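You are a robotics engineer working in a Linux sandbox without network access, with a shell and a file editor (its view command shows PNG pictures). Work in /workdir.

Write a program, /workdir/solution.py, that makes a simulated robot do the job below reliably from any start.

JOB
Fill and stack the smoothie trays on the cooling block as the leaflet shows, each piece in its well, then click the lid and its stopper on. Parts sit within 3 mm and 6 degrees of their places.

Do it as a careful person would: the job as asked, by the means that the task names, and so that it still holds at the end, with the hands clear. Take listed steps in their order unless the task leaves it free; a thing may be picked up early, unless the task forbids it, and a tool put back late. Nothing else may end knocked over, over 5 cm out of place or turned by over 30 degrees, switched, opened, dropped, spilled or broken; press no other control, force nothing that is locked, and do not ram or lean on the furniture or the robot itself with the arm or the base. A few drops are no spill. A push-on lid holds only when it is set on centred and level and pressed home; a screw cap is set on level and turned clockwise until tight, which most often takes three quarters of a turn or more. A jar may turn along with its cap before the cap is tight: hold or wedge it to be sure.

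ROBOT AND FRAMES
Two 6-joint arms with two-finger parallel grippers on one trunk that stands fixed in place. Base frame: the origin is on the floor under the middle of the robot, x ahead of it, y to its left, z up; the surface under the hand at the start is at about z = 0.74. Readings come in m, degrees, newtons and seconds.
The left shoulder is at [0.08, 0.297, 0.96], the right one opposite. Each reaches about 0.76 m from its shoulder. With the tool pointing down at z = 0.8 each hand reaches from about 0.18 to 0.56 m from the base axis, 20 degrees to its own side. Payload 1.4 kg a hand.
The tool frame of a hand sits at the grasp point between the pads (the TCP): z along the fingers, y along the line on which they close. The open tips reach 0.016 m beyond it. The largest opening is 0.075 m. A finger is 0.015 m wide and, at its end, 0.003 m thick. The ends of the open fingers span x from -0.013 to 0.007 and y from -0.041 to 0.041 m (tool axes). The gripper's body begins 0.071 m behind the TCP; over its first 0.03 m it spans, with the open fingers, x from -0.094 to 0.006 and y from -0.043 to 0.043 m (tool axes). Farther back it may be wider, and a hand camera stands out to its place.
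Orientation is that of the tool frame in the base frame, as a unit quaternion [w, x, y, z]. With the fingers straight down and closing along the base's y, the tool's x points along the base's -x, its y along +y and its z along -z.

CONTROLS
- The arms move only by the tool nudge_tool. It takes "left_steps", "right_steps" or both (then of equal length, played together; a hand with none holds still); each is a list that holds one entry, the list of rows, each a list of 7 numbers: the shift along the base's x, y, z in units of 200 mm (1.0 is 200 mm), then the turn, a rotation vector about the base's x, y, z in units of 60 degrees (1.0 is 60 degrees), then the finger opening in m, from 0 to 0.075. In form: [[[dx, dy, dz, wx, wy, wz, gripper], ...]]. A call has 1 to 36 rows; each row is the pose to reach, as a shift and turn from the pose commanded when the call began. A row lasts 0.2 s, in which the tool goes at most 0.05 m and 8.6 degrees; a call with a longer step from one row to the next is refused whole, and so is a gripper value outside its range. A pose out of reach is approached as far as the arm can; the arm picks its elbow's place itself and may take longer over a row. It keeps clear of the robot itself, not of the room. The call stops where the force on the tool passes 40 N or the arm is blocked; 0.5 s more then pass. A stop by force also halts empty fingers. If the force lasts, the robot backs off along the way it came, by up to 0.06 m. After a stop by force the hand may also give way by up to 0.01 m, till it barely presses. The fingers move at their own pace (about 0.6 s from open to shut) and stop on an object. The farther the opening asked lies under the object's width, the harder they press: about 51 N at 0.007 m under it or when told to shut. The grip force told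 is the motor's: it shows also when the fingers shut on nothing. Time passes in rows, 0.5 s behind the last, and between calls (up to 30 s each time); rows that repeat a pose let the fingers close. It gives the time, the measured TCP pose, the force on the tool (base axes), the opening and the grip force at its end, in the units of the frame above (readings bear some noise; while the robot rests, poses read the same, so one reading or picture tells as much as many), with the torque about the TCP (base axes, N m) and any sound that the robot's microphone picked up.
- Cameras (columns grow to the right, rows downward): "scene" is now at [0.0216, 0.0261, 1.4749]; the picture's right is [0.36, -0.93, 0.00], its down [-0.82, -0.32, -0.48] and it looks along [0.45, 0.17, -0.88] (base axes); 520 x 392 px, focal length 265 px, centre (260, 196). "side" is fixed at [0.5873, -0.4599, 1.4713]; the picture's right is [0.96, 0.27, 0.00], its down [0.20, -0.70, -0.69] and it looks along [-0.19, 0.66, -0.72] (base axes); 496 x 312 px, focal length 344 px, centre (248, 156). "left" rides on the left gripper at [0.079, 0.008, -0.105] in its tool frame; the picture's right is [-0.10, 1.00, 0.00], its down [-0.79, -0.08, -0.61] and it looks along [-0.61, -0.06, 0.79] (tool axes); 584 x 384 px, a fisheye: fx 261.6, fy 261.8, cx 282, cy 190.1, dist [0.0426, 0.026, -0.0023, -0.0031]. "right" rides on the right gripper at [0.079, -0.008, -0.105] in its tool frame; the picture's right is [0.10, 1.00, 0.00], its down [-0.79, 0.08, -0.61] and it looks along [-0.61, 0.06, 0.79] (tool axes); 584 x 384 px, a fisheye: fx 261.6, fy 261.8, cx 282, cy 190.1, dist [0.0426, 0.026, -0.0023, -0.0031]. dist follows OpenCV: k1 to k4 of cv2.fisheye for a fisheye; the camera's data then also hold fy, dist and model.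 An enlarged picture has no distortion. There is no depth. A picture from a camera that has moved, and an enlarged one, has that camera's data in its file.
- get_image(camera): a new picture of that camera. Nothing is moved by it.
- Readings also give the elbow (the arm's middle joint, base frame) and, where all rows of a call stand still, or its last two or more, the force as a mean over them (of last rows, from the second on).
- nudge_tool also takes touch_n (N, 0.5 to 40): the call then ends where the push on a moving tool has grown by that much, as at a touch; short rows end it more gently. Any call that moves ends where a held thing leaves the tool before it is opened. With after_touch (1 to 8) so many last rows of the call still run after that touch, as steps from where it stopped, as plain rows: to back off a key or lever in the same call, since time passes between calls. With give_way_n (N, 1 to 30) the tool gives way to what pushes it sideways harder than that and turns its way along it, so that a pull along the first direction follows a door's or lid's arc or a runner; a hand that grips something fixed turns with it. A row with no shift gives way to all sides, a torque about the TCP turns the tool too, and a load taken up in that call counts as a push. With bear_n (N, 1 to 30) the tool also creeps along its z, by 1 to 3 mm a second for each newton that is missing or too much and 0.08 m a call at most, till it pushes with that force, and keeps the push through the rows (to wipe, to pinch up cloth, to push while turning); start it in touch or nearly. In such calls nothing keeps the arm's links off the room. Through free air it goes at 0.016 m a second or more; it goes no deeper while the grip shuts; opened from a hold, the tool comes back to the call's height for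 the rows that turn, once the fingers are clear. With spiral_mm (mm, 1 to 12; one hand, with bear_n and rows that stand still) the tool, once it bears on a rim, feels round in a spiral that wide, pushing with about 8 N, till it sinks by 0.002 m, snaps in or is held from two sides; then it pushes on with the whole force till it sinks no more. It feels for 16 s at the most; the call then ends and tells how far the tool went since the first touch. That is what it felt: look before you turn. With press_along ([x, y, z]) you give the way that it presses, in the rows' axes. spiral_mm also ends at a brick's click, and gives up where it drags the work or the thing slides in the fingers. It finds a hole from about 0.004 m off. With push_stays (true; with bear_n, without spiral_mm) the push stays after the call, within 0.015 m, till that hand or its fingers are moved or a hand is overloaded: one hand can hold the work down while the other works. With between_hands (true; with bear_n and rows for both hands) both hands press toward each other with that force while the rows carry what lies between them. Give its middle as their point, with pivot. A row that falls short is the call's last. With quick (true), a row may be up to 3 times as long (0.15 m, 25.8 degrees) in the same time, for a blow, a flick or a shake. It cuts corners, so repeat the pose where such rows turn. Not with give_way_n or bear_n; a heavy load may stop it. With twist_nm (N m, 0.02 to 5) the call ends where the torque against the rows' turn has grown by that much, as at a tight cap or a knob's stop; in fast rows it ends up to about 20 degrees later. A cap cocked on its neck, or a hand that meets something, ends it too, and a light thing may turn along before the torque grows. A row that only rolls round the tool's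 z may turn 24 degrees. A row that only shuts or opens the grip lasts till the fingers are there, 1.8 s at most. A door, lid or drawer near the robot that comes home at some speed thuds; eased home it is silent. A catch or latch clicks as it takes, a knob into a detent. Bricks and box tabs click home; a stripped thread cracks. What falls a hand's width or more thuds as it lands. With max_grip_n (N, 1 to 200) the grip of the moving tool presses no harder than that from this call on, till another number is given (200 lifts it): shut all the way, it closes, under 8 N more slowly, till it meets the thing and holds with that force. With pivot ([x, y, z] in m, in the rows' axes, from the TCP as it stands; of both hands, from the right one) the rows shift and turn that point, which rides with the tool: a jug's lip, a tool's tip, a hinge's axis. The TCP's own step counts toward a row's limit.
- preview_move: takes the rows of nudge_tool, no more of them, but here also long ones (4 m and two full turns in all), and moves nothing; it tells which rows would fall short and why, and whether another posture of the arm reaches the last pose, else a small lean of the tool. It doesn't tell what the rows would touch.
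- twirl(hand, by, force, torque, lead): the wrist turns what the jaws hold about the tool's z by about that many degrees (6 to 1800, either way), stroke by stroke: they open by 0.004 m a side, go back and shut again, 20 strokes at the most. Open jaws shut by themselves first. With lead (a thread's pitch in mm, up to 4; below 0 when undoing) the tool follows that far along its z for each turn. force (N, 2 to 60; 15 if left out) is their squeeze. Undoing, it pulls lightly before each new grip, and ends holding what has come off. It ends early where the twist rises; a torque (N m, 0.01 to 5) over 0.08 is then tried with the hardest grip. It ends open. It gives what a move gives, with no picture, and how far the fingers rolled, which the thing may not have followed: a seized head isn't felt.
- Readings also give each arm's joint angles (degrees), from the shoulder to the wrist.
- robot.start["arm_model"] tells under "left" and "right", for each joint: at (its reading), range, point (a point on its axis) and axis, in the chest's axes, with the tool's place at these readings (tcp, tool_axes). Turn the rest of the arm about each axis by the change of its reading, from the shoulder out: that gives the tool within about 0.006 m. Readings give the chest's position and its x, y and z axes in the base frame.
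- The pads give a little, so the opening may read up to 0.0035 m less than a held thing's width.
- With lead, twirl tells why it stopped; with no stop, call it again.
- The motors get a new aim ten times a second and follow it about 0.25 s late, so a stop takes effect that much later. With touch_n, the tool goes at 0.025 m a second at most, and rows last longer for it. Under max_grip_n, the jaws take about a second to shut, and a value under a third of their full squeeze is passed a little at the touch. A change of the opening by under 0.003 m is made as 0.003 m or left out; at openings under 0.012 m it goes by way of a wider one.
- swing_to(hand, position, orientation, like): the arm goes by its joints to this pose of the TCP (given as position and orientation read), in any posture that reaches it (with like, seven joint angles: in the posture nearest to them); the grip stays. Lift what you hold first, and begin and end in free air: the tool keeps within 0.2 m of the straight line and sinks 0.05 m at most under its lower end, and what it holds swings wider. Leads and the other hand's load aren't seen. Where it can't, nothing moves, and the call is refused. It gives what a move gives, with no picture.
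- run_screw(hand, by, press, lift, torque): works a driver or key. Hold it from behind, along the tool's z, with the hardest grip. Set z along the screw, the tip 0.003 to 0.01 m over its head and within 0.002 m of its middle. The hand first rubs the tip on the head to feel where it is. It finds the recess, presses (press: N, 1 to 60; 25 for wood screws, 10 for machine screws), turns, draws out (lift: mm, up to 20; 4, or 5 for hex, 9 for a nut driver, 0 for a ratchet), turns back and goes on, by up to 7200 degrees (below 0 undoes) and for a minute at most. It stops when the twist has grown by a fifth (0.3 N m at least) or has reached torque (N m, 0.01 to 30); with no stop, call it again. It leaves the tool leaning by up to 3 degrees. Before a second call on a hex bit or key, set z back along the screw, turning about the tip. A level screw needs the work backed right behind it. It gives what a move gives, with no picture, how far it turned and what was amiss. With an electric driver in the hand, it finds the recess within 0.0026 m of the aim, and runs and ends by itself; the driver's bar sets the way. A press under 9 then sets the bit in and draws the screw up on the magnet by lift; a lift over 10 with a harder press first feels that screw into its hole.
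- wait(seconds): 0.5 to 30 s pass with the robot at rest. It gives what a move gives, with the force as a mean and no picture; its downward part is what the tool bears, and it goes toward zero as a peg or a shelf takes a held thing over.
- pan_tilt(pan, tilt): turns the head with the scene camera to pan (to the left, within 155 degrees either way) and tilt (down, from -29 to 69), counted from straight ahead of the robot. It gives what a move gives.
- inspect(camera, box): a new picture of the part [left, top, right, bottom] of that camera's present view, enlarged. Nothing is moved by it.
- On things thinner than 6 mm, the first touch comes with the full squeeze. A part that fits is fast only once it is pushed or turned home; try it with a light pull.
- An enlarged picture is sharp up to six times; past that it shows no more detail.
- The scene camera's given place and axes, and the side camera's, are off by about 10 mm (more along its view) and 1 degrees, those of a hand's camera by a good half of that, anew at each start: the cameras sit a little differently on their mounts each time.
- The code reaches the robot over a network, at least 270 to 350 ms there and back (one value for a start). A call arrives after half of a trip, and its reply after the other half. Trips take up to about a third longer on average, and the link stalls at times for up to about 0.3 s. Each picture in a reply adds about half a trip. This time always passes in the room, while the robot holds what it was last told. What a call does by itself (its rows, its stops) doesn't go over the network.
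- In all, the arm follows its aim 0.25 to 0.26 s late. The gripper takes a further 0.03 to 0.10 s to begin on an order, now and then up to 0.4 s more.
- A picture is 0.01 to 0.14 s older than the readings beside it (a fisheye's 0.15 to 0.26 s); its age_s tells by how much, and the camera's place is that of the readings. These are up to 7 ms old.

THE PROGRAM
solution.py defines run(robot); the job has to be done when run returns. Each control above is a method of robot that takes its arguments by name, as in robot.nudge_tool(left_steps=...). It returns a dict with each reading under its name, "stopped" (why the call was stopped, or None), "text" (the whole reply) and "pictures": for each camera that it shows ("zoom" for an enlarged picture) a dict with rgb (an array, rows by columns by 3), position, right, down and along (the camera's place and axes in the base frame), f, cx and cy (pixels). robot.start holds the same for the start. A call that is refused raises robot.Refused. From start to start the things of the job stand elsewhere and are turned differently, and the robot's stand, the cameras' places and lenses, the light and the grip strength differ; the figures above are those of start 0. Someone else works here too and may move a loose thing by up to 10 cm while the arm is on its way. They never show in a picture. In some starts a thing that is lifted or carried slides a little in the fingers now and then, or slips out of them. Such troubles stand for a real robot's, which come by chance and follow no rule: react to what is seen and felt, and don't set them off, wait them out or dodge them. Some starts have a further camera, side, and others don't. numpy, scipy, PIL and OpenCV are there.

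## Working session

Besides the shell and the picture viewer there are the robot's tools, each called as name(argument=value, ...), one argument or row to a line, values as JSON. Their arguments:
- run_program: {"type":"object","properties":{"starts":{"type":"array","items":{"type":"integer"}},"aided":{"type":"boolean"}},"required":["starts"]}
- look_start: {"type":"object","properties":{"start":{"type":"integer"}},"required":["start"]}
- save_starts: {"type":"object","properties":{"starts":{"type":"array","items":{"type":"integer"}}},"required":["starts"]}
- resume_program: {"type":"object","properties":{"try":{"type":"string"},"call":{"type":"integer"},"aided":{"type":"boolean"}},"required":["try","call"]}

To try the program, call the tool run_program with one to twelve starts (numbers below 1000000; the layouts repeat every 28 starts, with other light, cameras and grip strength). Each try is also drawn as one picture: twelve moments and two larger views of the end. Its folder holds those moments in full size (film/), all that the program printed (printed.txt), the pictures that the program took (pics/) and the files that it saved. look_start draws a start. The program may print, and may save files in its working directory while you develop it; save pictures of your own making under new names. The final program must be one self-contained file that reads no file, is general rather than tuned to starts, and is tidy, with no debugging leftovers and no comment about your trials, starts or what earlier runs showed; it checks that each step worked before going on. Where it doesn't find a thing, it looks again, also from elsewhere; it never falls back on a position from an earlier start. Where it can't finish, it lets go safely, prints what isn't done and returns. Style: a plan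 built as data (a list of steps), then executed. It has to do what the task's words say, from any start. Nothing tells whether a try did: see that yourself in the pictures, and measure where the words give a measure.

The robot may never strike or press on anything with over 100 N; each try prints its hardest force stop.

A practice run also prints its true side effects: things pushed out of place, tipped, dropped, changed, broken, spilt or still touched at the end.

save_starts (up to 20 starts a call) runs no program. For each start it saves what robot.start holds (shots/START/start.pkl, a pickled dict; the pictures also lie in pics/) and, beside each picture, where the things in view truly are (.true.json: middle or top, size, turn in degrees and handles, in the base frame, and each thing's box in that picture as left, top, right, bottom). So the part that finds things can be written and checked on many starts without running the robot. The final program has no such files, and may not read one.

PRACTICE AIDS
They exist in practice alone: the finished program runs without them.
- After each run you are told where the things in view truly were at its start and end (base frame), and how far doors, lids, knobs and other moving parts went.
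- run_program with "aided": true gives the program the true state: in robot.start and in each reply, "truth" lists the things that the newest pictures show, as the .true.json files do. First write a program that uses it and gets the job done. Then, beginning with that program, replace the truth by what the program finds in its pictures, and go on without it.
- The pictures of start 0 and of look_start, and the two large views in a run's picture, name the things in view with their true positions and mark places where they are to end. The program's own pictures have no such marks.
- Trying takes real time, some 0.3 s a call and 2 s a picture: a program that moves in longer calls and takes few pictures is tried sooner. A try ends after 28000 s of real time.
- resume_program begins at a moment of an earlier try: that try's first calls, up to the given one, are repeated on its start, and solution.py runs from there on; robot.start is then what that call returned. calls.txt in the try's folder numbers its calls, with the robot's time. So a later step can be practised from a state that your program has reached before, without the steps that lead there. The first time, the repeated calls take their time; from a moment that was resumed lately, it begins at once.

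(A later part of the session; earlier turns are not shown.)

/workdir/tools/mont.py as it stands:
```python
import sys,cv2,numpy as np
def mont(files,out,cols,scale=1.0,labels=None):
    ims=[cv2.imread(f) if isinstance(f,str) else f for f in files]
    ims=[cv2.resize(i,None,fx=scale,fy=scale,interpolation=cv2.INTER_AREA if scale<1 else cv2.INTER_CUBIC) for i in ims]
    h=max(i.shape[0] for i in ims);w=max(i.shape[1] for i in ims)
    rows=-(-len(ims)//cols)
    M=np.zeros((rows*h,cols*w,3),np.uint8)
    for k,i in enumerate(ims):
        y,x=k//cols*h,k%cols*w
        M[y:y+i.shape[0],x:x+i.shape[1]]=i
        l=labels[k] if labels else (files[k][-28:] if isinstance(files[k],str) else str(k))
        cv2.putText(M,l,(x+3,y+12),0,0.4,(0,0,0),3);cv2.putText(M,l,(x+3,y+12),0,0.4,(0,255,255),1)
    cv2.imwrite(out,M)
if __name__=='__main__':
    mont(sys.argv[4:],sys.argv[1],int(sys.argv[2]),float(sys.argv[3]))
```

```bash
cd /workdir; cat src/e_arm.py src/g_plan.py
```

```text
# ---------------------------------------------------------------- cameras and arms

NO_GRIP, LIGHT_GRIP, UNLIMITED = 0.35, 1.4, 200
LEAST_STROKE = 0.003


class Camera:
    """Takes enlarged pictures of given places."""

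    def __init__(self, robot, name):
        self.robot, self.name, self.lens = robot, name, robot.start["pictures"][name]
        self.fisheye, self.cast = self.lens.get("model") == "fisheye", np.array([-0.055, 0.04])

    def pixels(self, local):
        lens, off_axis = self.lens, norm(local[:, :2], axis=1, keepdims=True) + 1e-9
        angle = np.arctan2(off_axis, local[:, 2:]).clip(0, 1.4)
        if self.fisheye:
            radius = angle * (1 + sum(k * angle ** (2 * n + 2) for n, k in enumerate(lens["dist"])))
        else:
            radius = np.tan(angle)
        return local[:, :2] / off_axis * radius * lens["f"] + [lens["cx"], lens["cy"]]

    def enlarge(self, pose, window):
        return View(self.robot.inspect(camera=self.name, box=[int(v) for v in window])["pictures"]["zoom"], pose, self.cast)

    def look(self, pose, points):
        """A picture that shows some points; of a fisheye's field only the middle enlarges well."""
        size = np.array(self.lens["rgb"].shape[1::-1])
        span = np.minimum(size, size.min() - 8) if self.fisheye else size
        low, high = (size - span) / 2, (size + span) / 2
        pixels = self.pixels(transform(inv(pose), points)).clip(low, high)
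        half = np.clip((np.ptp(pixels, axis=0) / span).max(), size[0] / span[0] / 6, 1) * span / 2
        middle = np.clip((pixels.min(0) + pixels.max(0)) / 2, low + half, high - half)
        return self.enlarge(pose, [*(middle - half), *(middle + half)])


class Arm:
    """One arm: moves in joint space against the joints' friction, and knows where its hand and camera are."""

    DROOP = np.array([0, -0.18, -0.12, 0, 0, 0]) * DEG
    BACKLASH = np.array([0.18, 0.09, 0, 0, 0.08, 0.05]) * DEG
    STIFFNESS = np.array([80, 80, 80, 10, 10, 10])
    PARKED = {"left": np.array([110, 5, 100, 75, 0, 0]) * DEG, "right": np.array([-100, 5, 100, 75, 0, 0]) * DEG}

    def __init__(self, robot, side):
        self.robot, self.side, self.camera = robot, side, Camera(robot, side)
        self.links, self.clicked = np.zeros(6), False
        self.read(robot.start)
        self.aim, self.anchored, self.opening, self.shut_from = self.motors, False, WIDEST, None
        self.calibration = Calibration(ARM_BASES[side], inv(self.reading) @ camera_pose(self.camera.lens))

    def read(self, reply):
        w, *xyz = reply[f"{self.side}_orientation"]
        self.reading = frame(reply[f"{self.side}_position"], Rotation.from_quat([*xyz, w]).as_matrix())
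        angles = self.angles = list(reply[f"{self.side}_joint angles"])
        mirror = 1 if self.side == "left" else -1
        self.motors = np.array([-mirror * angles[0], angles[1], angles[3], angles[4],
                                mirror * (angles[5] - 90), -mirror * angles[6]]) * DEG
        self.links = np.clip(self.links, self.motors - self.BACKLASH, self.motors + self.BACKLASH)
        self.gap, self.grip_force = reply[f"{self.side}_finger_gap"], reply[f"{self.side}_finger_force"]
        self.clicked |= any(sound in str(reply.get("heard")) for sound in ("snap", "click"))
        return reply

    @staticmethod
    def friction(joints):
        """How far each joint's aim has to lead it; the shoulder's share grows with its load."""
        load = np.sin(joints[..., SHOULDER, None]).clip(0) * (np.arange(6) == SHOULDER)
        return (np.array([0.34, 0.75, 0.80, 0.73, 0.72, 0.69]) + 1.0 * load) * DEG

    @property
    def tool(self):
        return self.calibration.tool(self.links)

    def look(self, points):
        view = self.camera.look(self.calibration.camera(self.links), points)
        fingers = view.cover(finger_solids(self.gap) + [PALM], self.tool)
        view.hidden = ndimage.binary_dilation(fingers, iterations=int(0.0008 * view.scale(self.tool[:3, 3])) + 2)
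        return view

    def find_mount(self):
        """Find where the camera sits on the hand from the outline of the fingers."""
        view = self.camera.enlarge(self.calibration.mount, (182, 90, 382, 290))
        fingers = Shape("dark", 0.05, finger_solids(self.gap, FINGER[:3]), roughness=0.00025)
        starts = frame(np.vstack([0 * X, 0.008 * np.eye(3), -0.008 * np.eye(3)]))
        found = max((fit([view], fingers, start, freedom(0.008, 0.6, 0.6), 0.016) for start in starts), key=support_of)
        self.calibration.mount = inv(found.pose) @ self.calibration.mount

    def anchor(self):
        """Command the present pose outright, so that the commanded pose is known again."""
        pose = frame(ARM_BASES[self.side]) @ forward(self.motors)
        x, y, z, w = Rotation.from_matrix(pose[:3, :3]).as_quat().tolist()
        reply = self.robot.swing_to(hand=self.side, position=pose[:3, 3].tolist(), orientation=[w, x, y, z], like=self.angles)
        self.aim, self.anchored = self.motors, not reply["stopped"]
        self.read(reply)

    def back_off(self):
        """After a stop, lift the hand off whatever it met and anchor it anew."""
        homeward = unit((ARM_BASES[self.side] - self.reading[:3, 3]) * [1, 1, 0])
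        for shift in (0.025 * Z, 0.025 * (Z + homeward), 0.025 * (Z - homeward)):
            if not self.anchored:
                self.nudge(np.outer([0.3, 0.7, 1, 1], shift), np.zeros((4, 3)))
                with suppress(self.robot.Refused):
                    self.anchor()

    def nudge(self, shifts, spins, **options):
        rows = np.c_[np.divide(shifts, 0.2), np.divide(spins, 60 * DEG), [self.opening] * len(shifts)]
        return self.read(self.robot.nudge_tool(**{f"{self.side}_steps": [rows.tolist()]}, **options))

    def send(self, aims, hold=4, **options):
        """Command a run of joint aims, split into rows of allowed length, and let the arm come to rest."""
        rows = [self.aim]
        for aim in np.clip(aims, LOWEST - SPARE, HIGHEST + SPARE):
            shift, spin = difference(forward(aim), forward(rows[-1]))
            rows += list(np.linspace(rows[-1], aim, int(max(norm(shift) / 0.048, norm(spin) / (8.3 * DEG))) + 2)[1:])
        rows = np.array(rows[1:] + rows[-1:] * hold)
        for first in range(0, len(rows), 36):
            batch = rows[first:first + 36]
            reply = self.nudge(*difference(forward(batch), forward(self.aim)), **options)
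            self.aim = batch[-1]
            if reply["stopped"] or "out of reach" in reply["text"]:
                self.anchored = False
                raise Setback(f"the {self.side} arm did not get there: {reply['stopped'] or 'out of reach'}")
        return reply

    def rest(self, hold=1, **options):
        """Aim every joint at where it stands, so that it neither pushes nor creeps."""
        return self.send([self.motors + self.DROOP if self.anchored else self.aim], hold, **options)

    def follow(self, path, **options):
        """Run through joint waypoints, each joint led by its friction and the slower wrist joints a row ahead."""
        path = np.vstack([self.motors, path])
        ahead = np.vstack([path[1:], path[-1]])
        heading = ahead - np.vstack([path[0], path[:-1]])
        aims = np.hstack([path[:, :WRIST], ahead[:, WRIST:]])
        lead = self.friction(path) * np.tanh(heading / (0.03 * DEG))
        lead[:2, SHOULDER] *= 1.3
        return self.send(aims + self.DROOP + lead, **options)

    def without_shoulder(self, joints, target, point, radius=0.02):
        """Joint angles that bring a point of the tool to its target while the jerky shoulder stays, if it can."""
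        joints, free = joints.copy(), np.arange(6) != SHOULDER
        for _ in range(3):
            poses = self.calibration.tool(joints + 1e-5 * np.eye(7, 6, -1))
            errors = np.hstack(difference(poses @ frame(point), target @ frame(point))) * [1, 1, 1, 0.025, 0.025, radius]
            joints[free] -= np.linalg.lstsq((errors[1:] - errors[0])[free].T / 1e-5, errors[0], rcond=None)[0]
        if (joints != joints.clip(LOWEST - SPARE, HIGHEST + SPARE))[[ELBOW, WRIST]].any():
            joints = self.calibration.joints(target)
        return joints.clip(LOWEST - SPARE + DEG, HIGHEST + SPARE - DEG)

    def settle(self, target, point, tolerance, rounds, radius=0.02):
        """Creep, joint by joint, until a point of the tool is within tolerance of its target. Returns the miss."""
        lead = self.friction(self.motors)
        for attempt in range(rounds + 1):
            wanted = self.without_shoulder(self.links, target, point, radius)
            poses = self.calibration.tool(np.vstack([self.links + np.diag(wanted - self.links), wanted]))
            errors = np.hstack(difference(poses @ frame(point), self.tool @ frame(point)))
            *misses, miss = norm(errors * [1, 1, 0.6, 0.02, 0.02, radius], axis=1)
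            if miss < tolerance or attempt == rounds:
                return miss
            way = np.sign(wanted - self.links) * (np.array(misses) >= min(0.55 * tolerance, max(misses)))
            goal = np.where(way, wanted + way * self.BACKLASH, self.motors)
            shares = np.linspace(0, 1, int(miss / 0.0015) + 2)[1:, None]
            shares = np.where(np.arange(6) < WRIST, shares, np.minimum(shares + shares[0], 1))
            self.send(self.motors + shares * (goal - self.motors) + way * lead + self.DROOP)
            lead = np.clip(lead + 0.35 * way * (goal - self.motors), 0, 3 * self.friction(goal))

    def glide(self, path, pace, **options):
        """Follow a fine path at the given metres per row, starting and ending gently."""
        path = np.vstack([self.motors, path])
        shifts, spins = difference(forward(path[1:]), forward(path[:-1]))
        rows = np.r_[0, np.cumsum(np.maximum(norm(shifts, axis=1) / pace, norm(spins, axis=1) / (7 * DEG)) + 1e-9)]
        count = int(rows[-1] + 2.5)
        speeds = np.minimum(np.minimum(np.arange(count), np.arange(count)[::-1]) * 0.4 + 0.3, 1)
        marks = np.cumsum(speeds) / speeds.sum() * rows[-1]
        return self.follow(np.transpose([np.interp(marks, rows, angles) for angles in path.T]), **options)

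    def rise(self, height):
        """Lift the fingertips straight up by a little."""
        self.glide([self.without_shoulder(self.motors, moved(self.tool, height * Z), TIPS)], 0.004, hold=1)

    def poise(self, target, point, height):
        """Go to a height over the target, with the shoulder already where the target needs it."""
        joints = self.without_shoulder(self.calibration.joints(target), moved(target, height * Z), point)
        self.glide([joints], 0.007)

    def drift(self, point, depth):
        """How far a point of the tool goes sideways as the shoulder alone lets it down by some depth."""
        way = transform(forward(self.motors + 1e-5 * np.eye(6)[SHOULDER]), point) - transform(forward(self.motors), point)
        return way * [1, 1, 0] * depth / -way[2]

    def dip(self):
        """Sink by about a centimetre on the shoulder's arc, which keeps the hand's aim better than a straight path."""
        start = self.motors + self.DROOP + self.friction(self.motors) * np.eye(6)[SHOULDER]
        self.send(np.linspace(start, start + 2 * DEG * np.eye(6)[SHOULDER], 7), hold=2)

    def push(self, joints, point, force):
        """Aim past some joint angles by as much as the soft joints yield to a force through a point of the tool."""
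        places = (forward(joints + 1e-5 * np.eye(7, 6, -1)) @ frame(point))[:, :3, 3]
        torques = (places[1:] - places[0]) / 1e-5 @ force
        self.send(np.linspace(self.aim, joints + self.DROOP + torques / self.STIFFNESS, 6)[1:], hold=3)

    def press(self, target, point):
        """Push straight down at the target, harder and harder, till something clicks; then ease off."""
        joints = self.calibration.joints(target)
        for force in (8, 14, 20, 26, 32, 37):
            if not self.clicked:
                self.push(joints, point, -force * Z)
        self.push(joints, point, 0 * Z)

    def set_fingers(self, opening, force=UNLIMITED):
        self.opening = opening
        self.send([self.aim], hold=2 if opening else 9, max_grip_n=force)

    def open(self, opening):
        self.opening, self.shut_from = opening, None
        self.rest(hold=3, max_grip_n=UNLIMITED)

    def shut(self, force, width):
        """Shut the fingers with some force or, without one, as gently as soft food of that width needs."""
        self.shut_from = self.opening
        self.rest()
        if force:
            self.set_fingers(0.0, force)
        else:
            self.pinch(width - 0.001)

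    def pinch(self, gap):
        """Close to a gap by the fingers' least stroke, and to ever smaller ones till they press.

        Less than that stroke is asked for, so that no way is left over which would set off another, crushing one.
        """
        for attempt in range(8):
            if attempt:
                self.set_fingers(gap + LEAST_STROKE + 0.005)
            self.set_fingers(gap + LEAST_STROKE)
            start = self.gap
            for share in (0.67, 0.8, 0.93):
                if start - self.gap < 0.001:
                    self.set_fingers(start - share * LEAST_STROKE)
            if self.grip_force > LIGHT_GRIP:
                break
            gap -= 0.0006 if self.grip_force > NO_GRIP else 0.001

# ---------------------------------------------------------------- keeping clear and choosing grips

def hand_points(opening):
    """Points on the fingers, palm, camera and wrist, in the tool frame."""
    rails = [[(row[x], side * (opening / 2 + row[y]), row[0]) for row in FINGER]
             for x, y, side in product((1, 2), (3, 4), (1, -1))]
    heights = np.array([0.016, 0.012, 0.007, 0.002, -0.004, -0.01, -0.017, -0.025, -0.034, -0.044, -0.051, -0.058])
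    fingers = np.array([[np.interp(-heights, -FINGER[:, 0], column) for column in np.transpose(rail)] for rail in rails])
    fingers = np.concatenate([fingers, (fingers[2:4] + fingers[6:8]) / 2]).transpose(0, 2, 1).reshape(-1, 3)
    palm = list(product(np.linspace(-0.097, 0.01, 6), np.linspace(-0.05, 0.05, 5), [-0.053]))
    wrist = lathe([(0.032, -0.11), (0.035, -0.16), (0.05, -0.2)], 8) - TCP_ASIDE * X
    return np.vstack([fingers, palm, PALM, HAND_CAMERA, wrist, [(0.035, 0, -0.11)]])


class Terrain:
    """A height map of everything that a hand must keep clear of, widened by several margins."""

    CELL, CORNER, CELLS = 0.0015, np.array([0.1, -0.55]), (560, 960)
    PENALTIES = {0.0015: 30, 0.003: 2.5, 0.006: 0.8, 0.012: 0.25}

    def __init__(self, room, without=None):
        self.heights, self.eye, self.relays = np.full(self.CELLS, TABLE_Z, np.float32), room.eye[:3, 3], room.relays
        solids = [PLATE, transform(room.board, rectangle(BOARD_HALF, 0.011, 0)[0])]
        solids += [strip + room.board[:3, 3] for strip in LEAFLET]
        solids += [transform(thing.pose, solid) for thing in room.things if thing is not without for solid in BODIES[thing.kind]]
        for solid in sorted(solids, key=lambda solid: solid[:, 2].max()):
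            outline = np.round((solid[:, :2] - self.CORNER) / self.CELL)[:, ::-1].astype(np.int32)
            cv2.fillConvexPoly(self.heights, cv2.convexHull(outline), float(max(solid[:, 2].max(), TABLE_Z)))
        self.widened = []
        for margin in self.PENALTIES:
            cells = round(margin / self.CELL)
            disc = norm(np.mgrid[-cells:cells + 1, -cells:cells + 1], axis=0) < cells - 0.2
            self.widened.append(cv2.dilate(self.heights, disc.astype(np.uint8)).ravel())

    def cells(self, points):
        cells = ((points[..., :2] - self.CORNER) / self.CELL + 0.5).astype(int).clip(0, np.subtract(self.CELLS, 1))
        return cells @ [self.CELLS[1], 1]

    def crowding(self, poses, points):
        """A penalty for each pose that grows as the points come near things."""
        points = transform(poses, points)
        cells = self.cells(points)
        depths = [(heights[cells] - points[..., 2]).max(-1) for heights in self.widened]
        return sum(penalty * np.clip((depth + 0.002) / 0.003, 0, 1) for penalty, depth in zip(self.PENALTIES.values(), depths))

    def free_spots(self, spots, radius):
        """Those of some places that the head sees and around which the table or the board is bare, at that height."""
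        cells = self.cells(spots[:, None] + np.vstack([around(0, reach) for reach in np.linspace(0, radius, 4)]))
        low, high = self.heights.ravel()[cells].min(1), self.widened[-1][cells].max(1)
        spots = np.c_[spots[:, :2], high][(high < low + 0.001) & (high < BOARD_Z + 0.001)]
        rays = spots + np.multiply.outer(np.linspace(0.01, 0.25, 25), self.eye - spots) + around(0, 0.012)[::3, None, None]
        return spots[(self.widened[-1][self.cells(rays)] < rays[..., 2]).all((0, 1))]

    def lift_needed(self, poses, points):
        points = transform(poses, points)
        return (self.widened[-1][self.cells(points)] - points[..., 2]).max(-1)


Grip = namedtuple("Grip", "width opening force point")
GRIPS = {
    "banana": Grip(0.0302, 0.012, None, 0.0115 * Z),
    "apricot": Grip(0.031, 0.011, 4.0, 0.012 * Z),
    "date": Grip(0.0199, 0.012, None, 0.012 * Z),
    "nut": Grip(0.020, 0.011, 4.0, 0.012 * Z),
    "stopper": Grip(0.014, 0.016, 45, 0.011 * Z),
    "lid": Grip(2 * KNOB_RADIUS, 0.016, 45, 0.0105 * Z),
    **dict.fromkeys(TRAYS, Grip(WALL, 0.019, 45, 0.006 * Z)),
}
LONG_WIDTH, FLANGE_WIDTH, OVER_RIDGE = 0.040, 0.022, 0.0025
STEEP, STEEPEST = 43 * DEG, 54 * DEG
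LEAN_RANGE = (-26 * DEG, 40 * DEG)
RELAY_COST, BLOCKED_COST = 5.0, 25.0
PRESSED = ("lid", "stopper")
HARD_TO_SEE_ON = {"banana": BOARD_Z, "nut": BOARD_Z, "lid": TABLE_Z}


def upright_lean(held):
    """How far the tool leans, camera side down, when a thing that it holds so is upright."""
    return np.arctan2(-held[:, 2, 0], -held[:, 2, 2])


def holds(thing):
    """Ways to hold a thing from above: tool poses in its frame, the widths gripped and how much each is disliked."""
    kind, width = thing.kind, GRIPS[thing.kind].width
    if kind in TRAYS:
        spots = [(level((along, side * (RIM_HALF[1] - WALL / 2), -0.009)), width, 250 * along ** 2)
                 for side in (1, -1) for along in (-0.06, -0.03, 0, 0.03, 0.06)]
        spots += [(level((side * (RIM_HALF[0] - WALL / 2), along, -0.009), np.pi / 2), width, 0.5 + 250 * along ** 2)
                  for side in (1, -1) for along in (-0.03, 0, 0.03)]
    elif kind in ROUND or kind == "lid":
        rings = {"stopper": [(0.0125, width, 0), (0.002, FLANGE_WIDTH, 4)], "lid": [(0.009, width, 0)]}.get(kind, [(0, width, 0)])
        spots = [(level(height * Z, yaw), *ring) for height, *ring in rings for yaw in np.arange(0, 180, 15) * DEG]
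    else:
        spots = [(np.eye(4), width, 0)] + [(turn(thing.pose[2, :3], yaw * DEG) @ turn(Z, np.pi / 2), LONG_WIDTH, 0.7 + abs(yaw) / 7)
                                           for yaw in (0, -15, 15, -25, 25)]
        spots += [(turn(X, way * roll * DEG), across, dislike) for way in (1, -1) if tilt_of(thing.pose) > TOPPLED / 2
                  for roll, across, dislike in ((30, 0.018, 3), (60, 0.017, 1), (120, 0.017, 1))]
    skews = np.array([0, -10, 10, -20, 20, -28, 28] if kind in TRAYS else [0, -8, 8] if kind in PIECES else [0]) * DEG
    index, half_turn, skew, lean = np.array(list(product(range(len(spots)), (0, np.pi), skews, np.arange(0, 360, 7.5) * DEG))).T
    places, widths, dislikes = (np.array(column)[index.astype(int)] for column in zip(*spots))
    axes = places @ turn(Z, half_turn)
    taken, held = (axes @ turn(X, angle) @ turn(Y, np.pi - lean) for angle in (skew, skew * (kind not in TRAYS)))
    up = (thing.pose @ taken)[:, 2]
    offset = frame(-GRIPS[kind].point + 0.004 * up[:, :1] * X - np.abs(up[:, 1:2]) * widths[:, None] * 0.3 * Z)
    if kind in PIECES and thing.place[2] > USUAL_TOP["block"] or kind == "stopper" and tilt_of(thing.pose) > TOPPLED:
        offset = offset @ frame(OVER_RIDGE * up[:, :3])
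    keep = -up[:, 2] > np.cos(STEEPEST)
    if kind == "stopper":
        keep &= (widths == FLANGE_WIDTH) | (np.abs(upright_lean(held) - 20 * DEG) < 78 * DEG)
    dislikes = dislikes + (skew != 0) * 1.0 + 5 * np.abs(skew) + 5 * (-up[:, 2] < np.cos(STEEP))
    return (taken @ offset)[keep], (held @ offset)[keep], widths[keep], dislikes[keep]


def pose_costs(arm, terrain, poses, opening):
    """How awkward each tool pose is: its lean, a stretched arm, nearness to limits and to things, and a blocked view."""
    joints = arm.calibration.joints(poses)
    margin = joint_margin(joints)
    costs = np.where(margin > 0, (tilt_of(poses) / (30 * DEG)) ** 2 + 3 * np.exp(-margin.clip(0) / (5 * DEG)), np.inf)
    sight = np.linspace(0.5 * TIPS, arm.calibration.mount[:3, 3], 12)[4:]
    reachable = np.isfinite(costs)
    _, first, back = np.unique(poses[reachable].round(4) + 0.0, axis=0, return_index=True, return_inverse=True)
    crowding = [terrain.crowding(batch, hand_points(opening)) + 0.25 * terrain.crowding(batch, sight)
                for batch in np.array_split(poses[reachable][first], len(first) // 500 + 1)]
    costs[reachable] += np.concatenate(crowding)[back.ravel()]
    as_read = transform(arm.calibration.base @ forward(joints[reachable]), np.vstack([PALM, HAND_CAMERA]))
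    off_plate = (as_read[..., ::2] - [PLATE_EDGE, PLATE_TOP]).max(-1).min(-1)
    costs[reachable] += BLOCKED_COST * ((0.024 - off_plate).clip(0) / 0.016) ** 2
    costs += 0.05 * joints[..., ROLL] ** 2 + 3.5 * np.exp((LOWEST - joints)[..., ELBOW] / (16 * DEG))
    costs += np.exp((joints - HIGHEST)[..., WRIST].clip(max=0) / (10 * DEG))
    return np.where(costs < BLOCKED_COST, costs, np.inf)


def turned_copies(kind, pose):
    """The poses in which a part looks the same."""
    return pose @ turn(Z, np.arange(0, 360, 15 if kind in ROUND else 180) * DEG)


@dataclass(eq=False)
class Grasp:
    """pose: the tool's as it takes the thing; hold: the same in the thing's frame; onward: its cost at the seat, if it is to go there."""
    cost: float
    arm: Arm
    thing: Thing
    pose: np.ndarray
    hold: np.ndarray
    width: float
    onward: float | None
    tries: int = 0

    @property
    def point(self):
        """Where the thing's origin is in the tool frame."""
        return inv(self.hold)[:3, 3]

    @property
    def opening(self):
        return self.width + GRIPS[self.thing.kind].opening

    @property
    def load(self):
        return transform(inv(self.hold), np.vstack(BODIES[self.thing.kind]))


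def best_grasp(arm, terrain, thing, seat, failed=(), near=None, loyalty=1):
    """The best way for an arm to take a thing: for carrying it to its seat if that can be, else for setting it down."""
    taken, held, widths, costs = holds(thing)
    poses, onward = thing.pose @ taken, np.full(len(taken), np.inf)
    for width in set(widths):
        rows = widths == width
        costs[rows] += pose_costs(arm, terrain, poses[rows], width + GRIPS[thing.kind].opening)
        rows &= costs < costs.min() + 12
        if rows.any() and seat is not None and not (thing.kind in PIECES and tilt_of(thing.pose) > TOPPLED):
            goals = turned_copies(thing.kind, seat) @ held[rows, None]
            onward[rows] = 1.5 * pose_costs(arm, terrain, goals, width + GRIPS[thing.kind].opening).min(1)
    onward += (thing.kind in PRESSED) * (tilt_of(held) / (24 * DEG)) ** 4 + np.where(widths == FLANGE_WIDTH, np.inf, 0)
    for pose in failed:
        shifts, spins = difference(poses, pose)
        costs += 1.5 * (norm(shifts, axis=1) < 0.02) * np.exp(-(norm(spins, axis=1) / (30 * DEG)) ** 2)
    if near is not None:
        shifts, spins = difference(poses, near)
        costs += loyalty * (np.tanh(norm(shifts, axis=1) / 0.1) + np.tanh(norm(spins, axis=1) / (20 * DEG)))
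    upright = upright_lean(held)
    relay = RELAY_COST + np.minimum(7 * np.abs(upright - upright.clip(*LEAN_RANGE)) + 12 * np.abs(held[:, 2, 1]), 11)
    passed_on = arm.side == "left" or any(norm(place - thing.place) < 0.03 for place, _ in terrain.relays)
    relay += np.inf if thing.kind in TRAYS else 2 * RELAY_COST * (passed_on and tilt_of(thing.pose) < 10 * DEG)
    best = np.argmin(costs + np.minimum(onward, relay))
    return Grasp(costs[best] + min(onward[best], relay[best]), arm, thing, poses[best], held[best], widths[best],
                 onward[best] if onward[best] < relay[best] else None)


def relay_poses(grasp, room):
    """Poses in which a part can be set down for the left arm, upright or nearer to that, else as it lay; and their costs."""
    kind, up, terrain = grasp.thing.kind, grasp.thing.pose[2, :3], Terrain(room)
    size = SHAPES[kind].radius
    grid = np.array(list(product(np.arange(room.table_edge + 0.06 + size / 2, 0.52, 0.012), np.arange(-0.16, 0.3, 0.012), [0])))
    spots, costs = [], []
    for radius, cramped in ((0.032, 0), (0.02, 1), (0.01, 3)):
        free = terrain.free_spots(grid, radius + size / 2)
        awkward = sum(((norm((free - ARM_BASES[side])[:, :2], axis=1) - 0.43) / 0.08) ** 2 for side in {"left", grasp.arm.side})
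        awkward = awkward + 1.5 * (np.abs(free[:, 2] - HARD_TO_SEE_ON.get(kind, 0)) < 0.005)
        awkward = awkward + 2 * np.exp((0.12 + size - norm((free - room.top.place)[:, :2], axis=1)) / 0.04)
        for index in np.argsort(awkward):
            if len(spots) < 5 + 2 * cramped and all(norm(free[index] - spot) > 0.03 for spot in spots):
                spots, costs = [*spots, free[index]], [*costs, awkward[index] + cramped]
    leans = [lean * DEG for lean in (0, 15, 30, 42, 60)[:4 if kind in ROUND else 5] if not lean or up[2] < np.cos((lean + 30) * DEG)]
    leans += [np.arccos(up[2])] if up[2] < np.cos(15 * DEG) else []
    index, lean, yaw = np.reshape(list(product(range(len(spots)), leans, np.arange(0, 360, 15) * DEG)), (-1, 3)).T
    poses = turn(Z, yaw) @ turn(unit(np.cross(up, Z)), lean)
    poses[:, :3, 3] = np.reshape(spots, (-1, 3))[index.astype(int)] + drop_of(kind, poses)[:, None] * Z
    facing_the_arm = (unit((poses[:, :3, 3] - ARM_BASES["left"])[:, :2]) * poses[:, :2, 2]).sum(1) ** 2
    no_gain = (lean > 0) & (np.cos(lean) < up[2] + 0.01)
    unsteady = np.minimum((lean / (22 if kind in ROUND else 12) / DEG) ** 2, 6) + lean
    in_the_way = np.where(terrain.lift_needed(poses, np.vstack(BODIES[kind])) > 0.003, np.inf, 0)
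    costs = np.array(costs)[index.astype(int)] + unsteady + 8 * no_gain + 2 * facing_the_arm + in_the_way
    return np.array([*poses, grasp.thing.pose]), np.r_[costs, BLOCKED_COST]


Step = namedtuple("Step", "action part onto well")


def seat_of(step, base):
    """Where a step's part belongs, for the pose of what it goes onto."""
    return well_seat(base, step.well, step.part) if step.well else base @ frame(RISE.get(step.part, KNOB_HEIGHT) * Z)
```

```bash
cd /workdir; cat tools/lib.py tools/t19.py tools/rec.py tools/dev.py tools/grade.py
```

```text
import glob,pickle,sys,time,json
for _f in sorted(glob.glob('/workdir/src/[a-z]_*.py')): exec(compile(open(_f).read(),_f,'exec'))
from mont import mont
np.set_printoptions(precision=2,suppress=True,linewidth=190)
CAST=np.array([-.055,.04])
def draw(view,shape,pose,im=None,col=(255,255,255)):
    if im is None: im=view.rgb[...,::-1].clip(0,255).astype(np.uint8).copy()
    P,N=samples(view,shape,pose)
    for u in view.project(P):cv2.circle(im,tuple(np.round(u).astype(int)),0,col,-1)
    return im
def crop(im,uv,r,size=240):
    M=np.array([[1,0,r-uv[0]],[0,1,r-uv[1]]],float)*size/(2*r);return cv2.warpAffine(im,M,(size,size))
def toolT(r,h):
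    q=r[h+'_orientation'];return frame(r[h+'_position'],Rotation.from_quat([*q[1:],q[0]]).as_matrix())
def survey_logs():
    for f in sorted(glob.glob('/workdir/runs/007_*/log.pkl')):
        log=pickle.load(open(f,'rb'));Zs=[]
        for n,kw,r,c in log:
            if 'left_position' in r:last=r
            if n=='get_image':tr=r['truth']
            if n=='inspect':Zs.append((kw['camera'],r['pictures']['zoom'],r.get('aim'),last))
        yield f.split('start')[-1][:-8],log[0][2],tr,Zs
def edge_pixels(v,sh,pose,reach=.001):
    P,N=outline_samples(v,sh.solids,pose,.001) if not sh.edges else edge_samples(v,sh.edges,pose);u=v.project(P);ok=v.shows(u);u,N=u[ok],N[ok];sc=v.scale(pose[:3,3])
    o,w=edge_candidates(v,sh,u,N,reach*sc,np.clip(.0008*sc,1.5,3.5));w=w*np.exp(-.5*(o/(reach*sc))**2);i=w.argmax(1);k=np.arange(len(i));ok=w[k,i]>.4
    return (u+N*o[k,i][:,None])[ok]
def sdist(v,solids,pose,u):
    ds=[]
    for so in solids:
        px=v.project(transform(pose,so));h=px[cv2.convexHull(px.astype(np.float32),returnPoints=False)[:,0]];n=unit((np.roll(h,-1,0)-h)[:,::-1]*[1,-1])
        ds.append((u@n.T-(h*n).sum(1)).max(1))
    return np.min(ds,0)/v.scale(pose[:3,3])
MD=np.r_[[1e3]*3,[1/DEG]*3]
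def dif(a,b): return np.concatenate(difference(a,b))*MD
COLS=[(255,0,0),(0,160,0),(0,0,255),(0,0,0),(200,0,200),(0,160,255),(160,160,0)]
def plot(series,xr,yr,dx,dy,size=(420,280)):
    im=np.full((size[1],size[0],3),255,np.uint8);f=lambda x,y:(int((x-xr[0])/(xr[1]-xr[0])*size[0]),int((yr[1]-y)/(yr[1]-yr[0])*size[1]))
    for x in np.arange(np.ceil(xr[0]/dx),xr[1]/dx)*dx:cv2.line(im,f(x,yr[0]),f(x,yr[1]),(220 if x else 120,)*3)
    for y in np.arange(np.ceil(yr[0]/dy),yr[1]/dy)*dy:cv2.line(im,f(xr[0],y),f(xr[1],y),(220 if y else 120,)*3)
    for k,(xs,ys) in enumerate(series):
        for x,y in zip(xs,ys):cv2.circle(im,f(x,y),2,COLS[k%7],-1)
    return cv2.rectangle(im,(0,0),(size[0]-1,size[1]-1),0)
def bundle(solids,d,colour,items,fr,sd=3,its=4):
    """items: list of (view,pose); each view gets its own pose within fr. d in mm."""
    d=np.array(d,float);d0=d.copy();poses=[p for v,p in items]
    for it in range(its):
        sh=Shape(colour,.02,solids(d));F=[fit([v],sh,p,fr,.004) for v,p in items];poses=[f.pose for f in F];U=[edge_pixels(v,sh,p,.001) for (v,_),p in zip(items,poses)]
        for _ in range(3):
            H=np.eye(len(d))/sd**2;g=(d-d0)/sd**2;RR=[];back=[]
            for (v,p0),p,u in zip(items,poses,U):
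                r,J=derivative(lambda x:sdist(v,solids(d+x[6:]*1e3),moved(p,x[:3],x[3:6]),u)/.0002,np.zeros(6+len(d)),2e-5);J[:,6:]/=1e3;w=.3/(1+r*r)
                A=J.T@(J*w[:,None]);b=J.T@(w*r);A[:6,:6]+=np.diag(fr**-2);b[:6]+=dif(p,p0)/MD/fr**2;Ai=inv(A[:6,:6]);K=A[6:,:6]@Ai
                H=H+A[6:,6:]-K@A[:6,6:];g=g+b[6:]-K@b[:6];RR.append(r);back.append((Ai@b[:6],K.T))
            st=-np.linalg.solve(H,g);d=d+st;poses=[moved(p,*(-a-K@st).reshape(2,3)) for p,(a,K) in zip(poses,back)]
    E=np.array([dif(p,p0) for p,(v,p0) in zip(poses,items)]);print(colour,len(items),d,'res',(np.median(abs(np.concatenate(RR)))*.2).round(3),'sup',np.percentile([f.support for f in F],[10,50]),'shift',E.mean(0)[:3],E.std(0)[:3]);return d,poses
def calls(d):
    f=open((d if d[0]=='/' else '/workdir/runs/'+d)+'/calls.pkl','rb');L=[]
    while 1:
        try:L.append(pickle.load(f))
        except Exception:return L
def unpack(r):
    r=dict(r);r['pictures']={k:{**p,'rgb':cv2.imdecode(p['rgb'],1)} for k,p in r.get('pictures',{}).items()};return r
class Replay:
    def __init__(s,L):s.L=[c for c in L if c[0]!='note'];s.start=unpack(s.L[0][2]);s.i=0
    def __getattr__(s,n):
        def f(**k):
            s.i+=1
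            while s.L[s.i][0]!=n or s.L[s.i][1].get('camera')!=k.get('camera'):s.i+=1
            return unpack(s.L[s.i][2])
        return f
def qof(r,h):
    a=r[h+'_joint angles'];m=1 if h=='left' else -1;return np.array([-m*a[0],a[1],a[3],a[4],m*(a[5]-90),-m*a[6]])
def show(d,a=0,b=9999):
    n=-1
    for c in calls(d):
        if c[0]=='note':
            if a<=n<=b and 'msg' in c[2]:print('   #',c[2]['msg'])
            continue
        n+=1
        if not a<=n<=b:continue
        if c[0]=='nudge_tool':
            h='left' if 'left_steps' in c[1] else 'right';r=c[2];rows=np.array(c[1][h+'_steps'][0]);f=lambda v,k=1:' '.join(f'{x:.{k}f}' for x in v)
            print(n,h[0],len(rows),'d',f(rows[-1,:3]*200),'| p',f(np.array(r[h+'_position'])*1e3),'| q',f(qof(r,h)),'| F',f(r[h+'_contact_force'],0),'| g',round(r[h+'_finger_gap']*1e3,1),r[h+'_finger_force'],r['stopped'] or '',r.get('sound',''))
        else:print(n,c[0],c[1].get('camera',''))
def pics(d,ns,cols=4,scale=.7,out='v/a.png'):
    L=[c for c in calls(d) if c[0]!='note'];ns=[n for n in ns if n<len(L) and L[n][2]['pictures']]
    mont([list(unpack(L[n][2])['pictures'].values())[0]['rgb'][...,::-1] for n in ns],out,cols,scale,[str(n) for n in ns])
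def lags(d,h='left',a=0,b=9999):
    B=frame(ARM_BASES[h]);out=[];C=np.eye(4)
    for n,c in enumerate([c for c in calls(d) if c[0]!='note']):
        if c[0]=='swing_to' and c[1]['hand']==h:o=c[1]['orientation'];C=frame(c[1]['position'],Rotation.from_quat([*o[1:],o[0]]).as_matrix());row=np.zeros(6);k=0
        elif c[0]=='nudge_tool' and h+'_steps' in c[1]:row=np.array(c[1][h+'_steps'][0][-1]);C=moved(C,row[:3]*.2,row[3:6]*60*DEG);k=len(c[1][h+'_steps'][0])
        else:continue
        if a<=n<=b:out.append((n,k,row[:3]*200,inverse(inv(B)@C)/DEG-qof(c[2],h),dif(C,toolT(c[2],h)),c[2]))
    return out
def log(d,a=0,b=99999,pat='',skip='^(settle|sits|calibrate)'):
    import re;n=-1
    for c in calls(d):
        if c[0]!='note':
            n+=1
            if a<=n<=b and not pat and (c[2].get('stopped') or c[2].get('heard')):print(n,'!!',(c[2]['stopped'] or '')[:70],c[2].get('heard'))
        elif a<=n<=b and 'msg' in c[2] and re.search(pat,c[2]['msg']) and (pat or not re.search(skip,c[2]['msg'])):print(n,c[2]['msg'])
def notes(d):
    n=-1;C=[];N=[]
    for c in calls(d):
        if c[0]!='note':n+=1;C.append(c)
        else:N.append((n,c[2]))
    return C,N
def viewof(C,n,pose,cast):return View(unpack(C[n][2])['pictures']['zoom'],pose,cast)
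SH={s.colour:s for k,s in SHAPES.items() if k!='stopper'}
def fitpic(C,n,k,size=None):
    v=viewof(C,n,*k['view']);sh=SHAPES[k['kind']] if 'kind' in k else SH[k['colour']];im=draw(v,sh,k['pose'],draw(v,sh,k['start'],col=(255,0,0)));return im
def fitpics(sel,cols=4,scale=.6):
    ims=[];lab=[]
    for d,ns in sel.items():
        C,N=notes(d)
        for n,k in N:
            if n in ns and 'view' in k:ims.append(fitpic(C,n,k));lab.append(f"{d[9:]}:{n} {k['sup']:.2f}")
    mont(ims,'v/a.png',cols,scale,lab)
def moves(d,thr=.004):
    """truth changes of things that are far from both TCPs or not held"""
    C,N=notes(d);prev=None;out=[]
    for n,c in enumerate(C):
        r=c[2]
        if 'left_position' in r:last=r
        t=r.get('truth')
        if not t:continue
        if prev and len(prev)==len(t):
            for a,b in zip(prev,t):
                dd=norm(np.subtract(a['centre'],b['centre']))
                held=any(l[h+'_finger_force']>1.5 and norm(np.subtract(l[h+'_position'],x['centre']))<b['size'][0] for h in('left','right') for l,x in((last,b),))
                if a['name']==b['name'] and dd>thr and not held:out.append(f"{n} t={last['time_s']:.0f} {b['name']} {a['centre']}->{b['centre']} tilt {b['tilt']}")
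        prev=t
    return out
def head(d,k=75):
    f=open(f'runs/{d}/calls.pkl','rb');C=[];N=[]
    while len(C)<k:
        try:c=pickle.load(f)
        except EOFError:break
        (N.append((len(C)-1,c[2])) if c[0]=='note' else C.append(c))
    return C,N
np.set_printoptions(linewidth=200,suppress=True)
from lib import *
from types import SimpleNamespace as NS
def world(st):
    room=object.__new__(Room);room.__dict__.update(st['room']);room.relays=st['room'].get('relays',st['room'].get('half_righted',[]));room.things=[Thing(*t) for t in st['things']];arms=[]
    for side,v in zip(ARM_BASES,st['arms']):c=Calibration(ARM_BASES[side],v[2]);c.values=v[0];arms.append(NS(side=side,calibration=c))
    return room,arms
if __name__=='__main__':
 for d in sys.argv[1:]:
  C,N=notes(d)
  for n,k in N:
    if 'state' in k:st=k['state']
    if k.get('msg','').startswith('===') :s0=st
    if k.get('who')=='resting':last=k
    if (k.get('msg','').startswith('approach') or 'within reach' in k.get('msg','')) and 'tray' not in k['msg'].split(' at ')[0].split(':')[-1] and tilt_of(last['pose'])>TOPPLED:
        room,arms=world(s0);th=min(room.all(last['kind']),key=lambda t:norm(t.place-last['pose'][:3,3]));th.pose=room.top_up(last['pose']);out=''
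        for it in range(4):
            g=min((best_grasp(a,Terrain(room,th),th,None) for a in arms),key=lambda g:g.cost);room.things.remove(th)
            P,c=relay_poses(g,room);c=c+pose_costs(g.arm,Terrain(room),P@g.hold,g.opening);p=P[c.argmin()]
            out+=f' {np.arccos(th.pose[2,2])/DEG:.0f} [{g.arm.side[0]} w{g.width*1e3:.0f} c{g.cost:.0f} l{tilt_of(g.pose)/DEG:.0f} -> ({p[0,3]:.2f},{p[1,3]:.2f}) c{c.min():.0f} l{tilt_of(p@g.hold)/DEG:.0f}]';th.pose=p;room.things.append(th)
            if tilt_of(p)<45*DEG:break
        print(d[9:],n,th.kind,out,round(tilt_of(p)/DEG))
def at(d,n):
    C,N=notes(d);return (C,N,*world([k['state'] for m,k in N if 'state' in k and m<=n][-1]))
def lastpic(C,n,cam):return max(i for i in range(n+1) if C[i][0]=='inspect' and C[i][1]['camera']==cam)
def why(room,arms,th,top=6):
    import lib
    T=Terrain(room,th);taken,held,w,c=holds(th);P=th.pose@taken
    for a in arms:
        J=a.calibration.joints(P);m=joint_margin(J);ok=np.where(m>-3*DEG)[0];R=[]
        for i in ok:
            cr=T.crowding(P[i:i+1],hand_points(w[i]+GRIPS[th.kind].opening))[0]
            rd=transform(a.calibration.base@forward(J[i]),np.vstack([PALM,HAND_CAMERA]));op=(rd[:,::2]-[PLATE_EDGE,PLATE_TOP]).max(-1).min()
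            R.append((cr+25*((.024-op).clip(0)/.016)**2+c[i]+10*(m[i]<0),cr,op*1e3,w[i]*1e3,c[i],tilt_of(P[i])/DEG,*J[i]/DEG))
        print(a.side,len(ok));print(np.array(sorted(R)[:top]).round(0))
def track(d,a,b,zmin=.8):
    C,N=notes(d);prev={}
    for n in range(a,min(b,len(C))):
        out=[]
        for i,t in enumerate(C[n][2].get('truth') or []):
            key=(i,t['name']);v=(*np.round(np.array(t['centre'])*1e3).astype(int).tolist(),int(t['yaw']),int(t['tilt']))
            if t['centre'][2]>zmin and prev.get(key)!=v and (key in prev or t['size'][0]>.1):out.append(f"{t['name'].split()[0][:4]}{i}{v}".replace(' ',''))
            prev[key]=v
        if out:print(n,*out)
def grips(d,a,b):
    C,N=notes(d);out=[]
    for n in range(a,b+1):
        c=C[n]
        if c[0]=='nudge_tool':h='left' if 'left_steps' in c[1] else 'right';o=f"{c[1][h+'_steps'][0][-1][-1]*1e3:.1f}"
        elif c[0]=='swing_to':h=c[1]['hand'];o='SW'
        else:continue
        out.append(f"{n}:{o}>{c[2][h+'_finger_gap']*1e3:.1f}/{c[2][h+'_finger_force']}"+('!' if c[2]['stopped'] else ''))
    print(d[9:],*out)
def lastshut(d,n):
    C,N=notes(d);return max(m for m,k in N if m<=n and k.get('msg','').startswith('shut'))
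def gseq(d,a=0,b=9999,k=150):
    C,N=notes(d);out=[];t=0;prev=None
    for n,c in enumerate(C):
        if c[0]=='nudge_tool' and a<=n<=b:
            h='left' if 'left_steps' in c[1] else 'right';r=c[1][h+'_steps'][0];key=(h,r[-1][-1],c[2][h+'_finger_gap'])
            if key!=prev or 'max_grip_n' in c[1] or c[2]['stopped']:out.append(f"{'['+str(c[1]['max_grip_n'])+']' if 'max_grip_n' in c[1] else ''}{r[-1][-1]*1e3:.1f}>{c[2][h+'_finger_gap']*1e3:.1f}"+(f"/{c[2][h+'_finger_force']}" if c[2][h+'_finger_force']>.25 else '')+'!'*bool(c[2]['stopped']))
            prev=key
    print(d,len(out),*out[:k])

import pickle,time,traceback
def _pack(r):
    r=dict(r);r['pictures']={k:{**p,'rgb':cv2.imencode('.png',p['rgb'])[1]} for k,p in r.get('pictures',{}).items()};return r
class Rec:
    def __init__(s,robot):s.r=robot;s.start=robot.start;s.Refused=robot.Refused;s.f=open('calls.pkl','wb');s.n=0;pickle.dump(('start',{},_pack(robot.start)),s.f);Rec.me=s
    def note(s,tag,**k):pickle.dump(('note',tag,k),s.f);s.f.flush()
    def __getattr__(s,n):
        def f(**k):
            r=getattr(s.r,n)(**k);s.n+=1;pickle.dump((n,k,_pack(r)),s.f);s.f.flush();return r
        return f

# ---- development tracing (never part of the final file)
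import sys as _sys
_MD=np.r_[[1e3]*3,[1/DEG]*3]
def _f(v,k=1):return '['+' '.join(f'{x:.{k}f}' for x in np.ravel(v))+']'
def _d(a,b):return _f(np.concatenate(difference(a,b))*_MD)
def _p(p):return f'{_f(p[:3,3]*1e3)} yaw {yaw_of(p)/DEG:.0f} tilt {np.arccos(np.clip(p[2,2],-1,1))/DEG:.1f}'
def say(msg,**k):Rec.me.note('log',msg=msg,cpu=time.process_time(),**k)
def _wrap(cls,name,after=None,before=None):
    f=getattr(cls,name)
    def g(s,*a,**k):
        b=before(s,*a,**k) if before else None
        r=f(s,*a,**k)
        if after:after(s,r,b,*a,**k)
        return r
    setattr(cls,name,g)
_fit=fit;LAST={}
def fit(views,shape,start,*a,**k):
    r=_fit(views,shape,start,*a,**k);who=_sys._getframe(1).f_code.co_name;LAST[who]=(r,start)
    if who in('sight','check_hold','watch_hold','nest','calibrate','sight_hole'):say(f'{who} {shape.colour} sup {r.support:.2f} d {_d(r.pose,start)}',who=who,view=(views[0].pose,views[0].cast),start=start,pose=r.pose,colour=shape.colour,sup=r.support)
    return r
_rp=resting_pose
def resting_pose(views,thing,floors,*a,**k):
    r=_rp(views,thing,floors,*a,**k);say(f'resting {thing.kind} sup {r.support:.2f} {_p(r.pose)} floors {_f(floors,3)}',who='resting',views=[(v.pose,v.cast,v.n) for v in views],start=thing.pose.copy(),pose=r.pose,kind=thing.kind,floors=floors,sup=r.support);return r
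_wrap(Camera,'enlarge',lambda s,r,b,*a:setattr(r,'n',Rec.me.n))
def state(w):
    r=w.room;g=w.held
    return dict(arms=[(a.calibration.values,a.calibration.covariance,a.calibration.mount,a.camera.cast,a.aim,a.links,a.opening) for a in w.arms],room={k:v for k,v in r.__dict__.items() if k in('stacked','board','table_edge','misalignment','head','relays')},cast=r.camera.cast,things=[(t.kind,t.pose,t.support) for t in r.things],clicked=w.clicked,step=w.step and tuple(w.step),held=g and (g.arm.side,g.thing.kind,g.thing.pose,g.pose,g.hold,g.width,g.onward))
def _survey(w,r,b):say('survey '+'/'.join(k[0] for k in w.room.stacked)+' '+' '.join(f'{k[:3]}{len(w.room.all(k))}' for k in BODIES if w.room.all(k)),state=state(w),who='survey',stack_view=w.room.stack_view.n)
_wrap(Worker,'survey',_survey)
_wrap(Worker,'attempt',before=lambda w,plan,todo:say(f'=== {describe(todo[0])}',state=state(w),step=tuple(todo[0])))
def _g(g):return f'{g.arm.side} {g.thing.kind} at {_p(g.thing.pose)} cost {g.cost:.1f} w {g.width} lean {tilt_of(g.pose)/DEG:.0f} on {g.onward and round(g.onward,1)}'
_wrap(Worker,'choose',lambda w,g,b,*a:say('choose '+_g(g)))
_wrap(Worker,'approach',lambda w,g,b,*a:say('approach '+_g(g)))
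_wrap(Worker,'carry',lambda w,r,b,*a:say(f'carried to {_p(r)} lean {tilt_of(r@w.held.hold)/DEG:.0f}',state=state(w),goal=r))
_wrap(Worker,'lower',lambda w,r,b,goal,h,*a,**k:say(f'lowered h {h*1e3:.1f} miss {r*1e3:.1f} off {_d(w.held.arm.tool@inv(w.held.hold),goal)}',state=state(w),goal=goal))
_wrap(Arm,'settle',lambda s,r,b,t,p,tol,*a,**k:say(f'settle {Rec.me.n-b} calls miss {r*1e3:.1f}/{tol*1e3:.1f} off {_d(s.tool@frame(p),t@frame(p))}',who='settle',calls=Rec.me.n-b,miss=r,tol=tol),lambda *a,**k:Rec.me.n)
_wrap(Arm,'shut',lambda s,r,b,*a:say(f'shut gap {s.gap*1e3:.1f} force {s.grip_force}'))
_n=nested
def nested(t,b):r=_n(t,b);say(f'nested {r} {t.kind} d {_d(t.pose,b.pose@frame(RISE[t.kind]*Z))}');return r
_wrap(Arm,'press',lambda s,r,b,*a:say(f'press {s.clicked} calls {Rec.me.n-b}'),lambda *a:Rec.me.n)
def _sits(s,r,b,kind,seat,*a):
    f=LAST.pop('fits',None)
    if f:say(f'sits {kind} {r} sup {f[0].support:.2f} d {_d(f[0].pose,seat)}',who='sits',kind=kind,seat=seat,pose=f[0].pose,sup=f[0].support,ok=r,quiet=1)
_wrap(Room,'sits',_sits)
_print=print
def print(*a):say('PRINT '+' '.join(map(str,a)));LAST['print']=' '.join(map(str,a));LAST['n']=LAST.get('n',0)+1
def restore(robot,d,call):
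    """Rebuild a Worker from the last state note at or before a call of an earlier try."""
    f=open(f'/workdir/runs/{d}/calls.pkl','rb');n=-1;first=None
    while n<=call:
        try:c=pickle.load(f)
        except EOFError:break
        first=first or c[2]
        if c[0]!='note':n+=1
        elif 'state' in c[2]:note=c[2]
    st=note['state'];robot.start=dict(robot.start,pictures={k:{**p,'rgb':cv2.imdecode(p['rgb'],1)} for k,p in first['pictures'].items()})
    w=Worker(robot);w.ready=True;w.step=st.get('step') and Step(*st['step']);w.clicked=st['clicked'];w.room.__dict__.update(st['room']);w.room.camera.cast=st['cast'];w.room.things=[Thing(*t) for t in st['things']]
    for a,v in zip(w.arms,st['arms']):a.calibration.values,a.calibration.covariance,a.calibration.mount,a.camera.cast,a.aim,a.links,a.opening=v;a.anchored=True
    if st['held']:side,kind,tp,*rest=st['held'];w.held=Grasp(0,w.arms[side=='right'],Thing(kind,tp),*rest)
    return w,note
_run=run
def run(robot):
    robot=Rec(robot)
    try:(globals().get('experiment') or _run)(robot)
    except Exception:print(traceback.format_exc()[-900:])
    _print('cpu',round(time.process_time()),'prints',LAST.get('n'),LAST.get('print','')[:70])
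_wrap(Arm,'push',lambda s,r,b,j,p,F:say(f'push {_f(F)} moved {_d(s.tool@frame(p),b@frame(p))}'),lambda s,*a:s.tool)
from lib import *
import re,os
def grade(d,verbose=True):
    C,N=notes(d);M=[(n,k['msg']) for n,k in N if 'msg' in k];seen={};fl={}
    for c in C:
        T=c[2].get('truth') or []
        for t in T:
            if t['size'][0]>.15 or 'stopper' in t['name']:fl[t['name'].split()[0] if 'lid' not in t['name'] else 'lid']=t
        for tr in TRAYS:
            t=[t for t in T if t['name'].startswith(tr.split()[0])]
            if not t:continue
            P=level(t[0]['centre'],t[0]['yaw']*DEG)
            for wl,kind in FILLINGS[tr].items():
                for p in T:
                    l=transform(inv(P),p['centre'])-[*WELLS[wl],-.001 if kind=='banana' else -.003]
                    if kind in p['name'] and norm(l)<.012:seen[tr,wl]=(norm(l)*1e3,abs((p['yaw']-t[0]['yaw']+90)%180-90)*(kind not in ROUND),min(p['tilt'],180-p['tilt']))
    S=np.array(list(seen.values())).reshape(-1,3);last=[c[2] for c in C if 'time_s' in c[2]][-1]
    ch=['cooling','yellow','green','pink','lid','vent'];rel=' '.join(''.join(f'{v:+.0f}' for v in (np.subtract(fl[b]['centre'],fl[a]['centre'])*1e3-[0,0,z])) for a,b,z in zip(ch,ch[1:],(28,31,31,25,16)) if a in fl and b in fl)
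    V={}
    for n,k in N:
        if k.get('who')=='sits':V[tuple((k['seat'][:3,3]/.02).round())]=dif(k['pose'],k['seat'])*[1,1,1,0,0,k['kind'] not in ROUND]
    V=np.array(list(V.values())).reshape(-1,6)
    print(f"{d} calls {len(C)} t {last['time_s']:.0f} snaps {sum('snap' in str(c[2].get('heard')) for c in C)} thuds {[n for n,c in enumerate(C) if 'thud' in str(c[2].get('heard'))]}"+(f" | true {len(S)} off {np.median(S[:,0]):.1f}/{S[:,0].max():.1f} yaw {S[:,1].max():.0f} tilt {S[:,2].max():.0f} | {rel}" if len(S) else '')+(f" | seen {norm(V[:,:3],axis=1).max():.1f}mm {abs(V[:,5]).max():.1f}deg" if len(V) else ''))
    P=[(n,m[6:]) for n,m in M if m.startswith('PRINT')];prev=None
    for n,m in P:
        m=re.sub(r'the (left|right) arm did not get there: stopped in row \d+ |; the commanded pose.*|the | tray| in the','',m)
        m=m[:90] if 'Traceback' not in m and 'File' not in m else m[-400:]
        if verbose:print(f'\n    {n} {m}' if m!=prev and prev else f'    {n} {m}' if not prev else f' ,{n}',end='')
        prev=m
    print()
if __name__=='__main__':
    for r in sys.argv[1:]:
        for d in sorted(glob.glob(f'runs/{r}*'),key=lambda s:int(s.split('start')[1])):os.system(f'rm -rf {d}/pics');grade(d[5:])
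```

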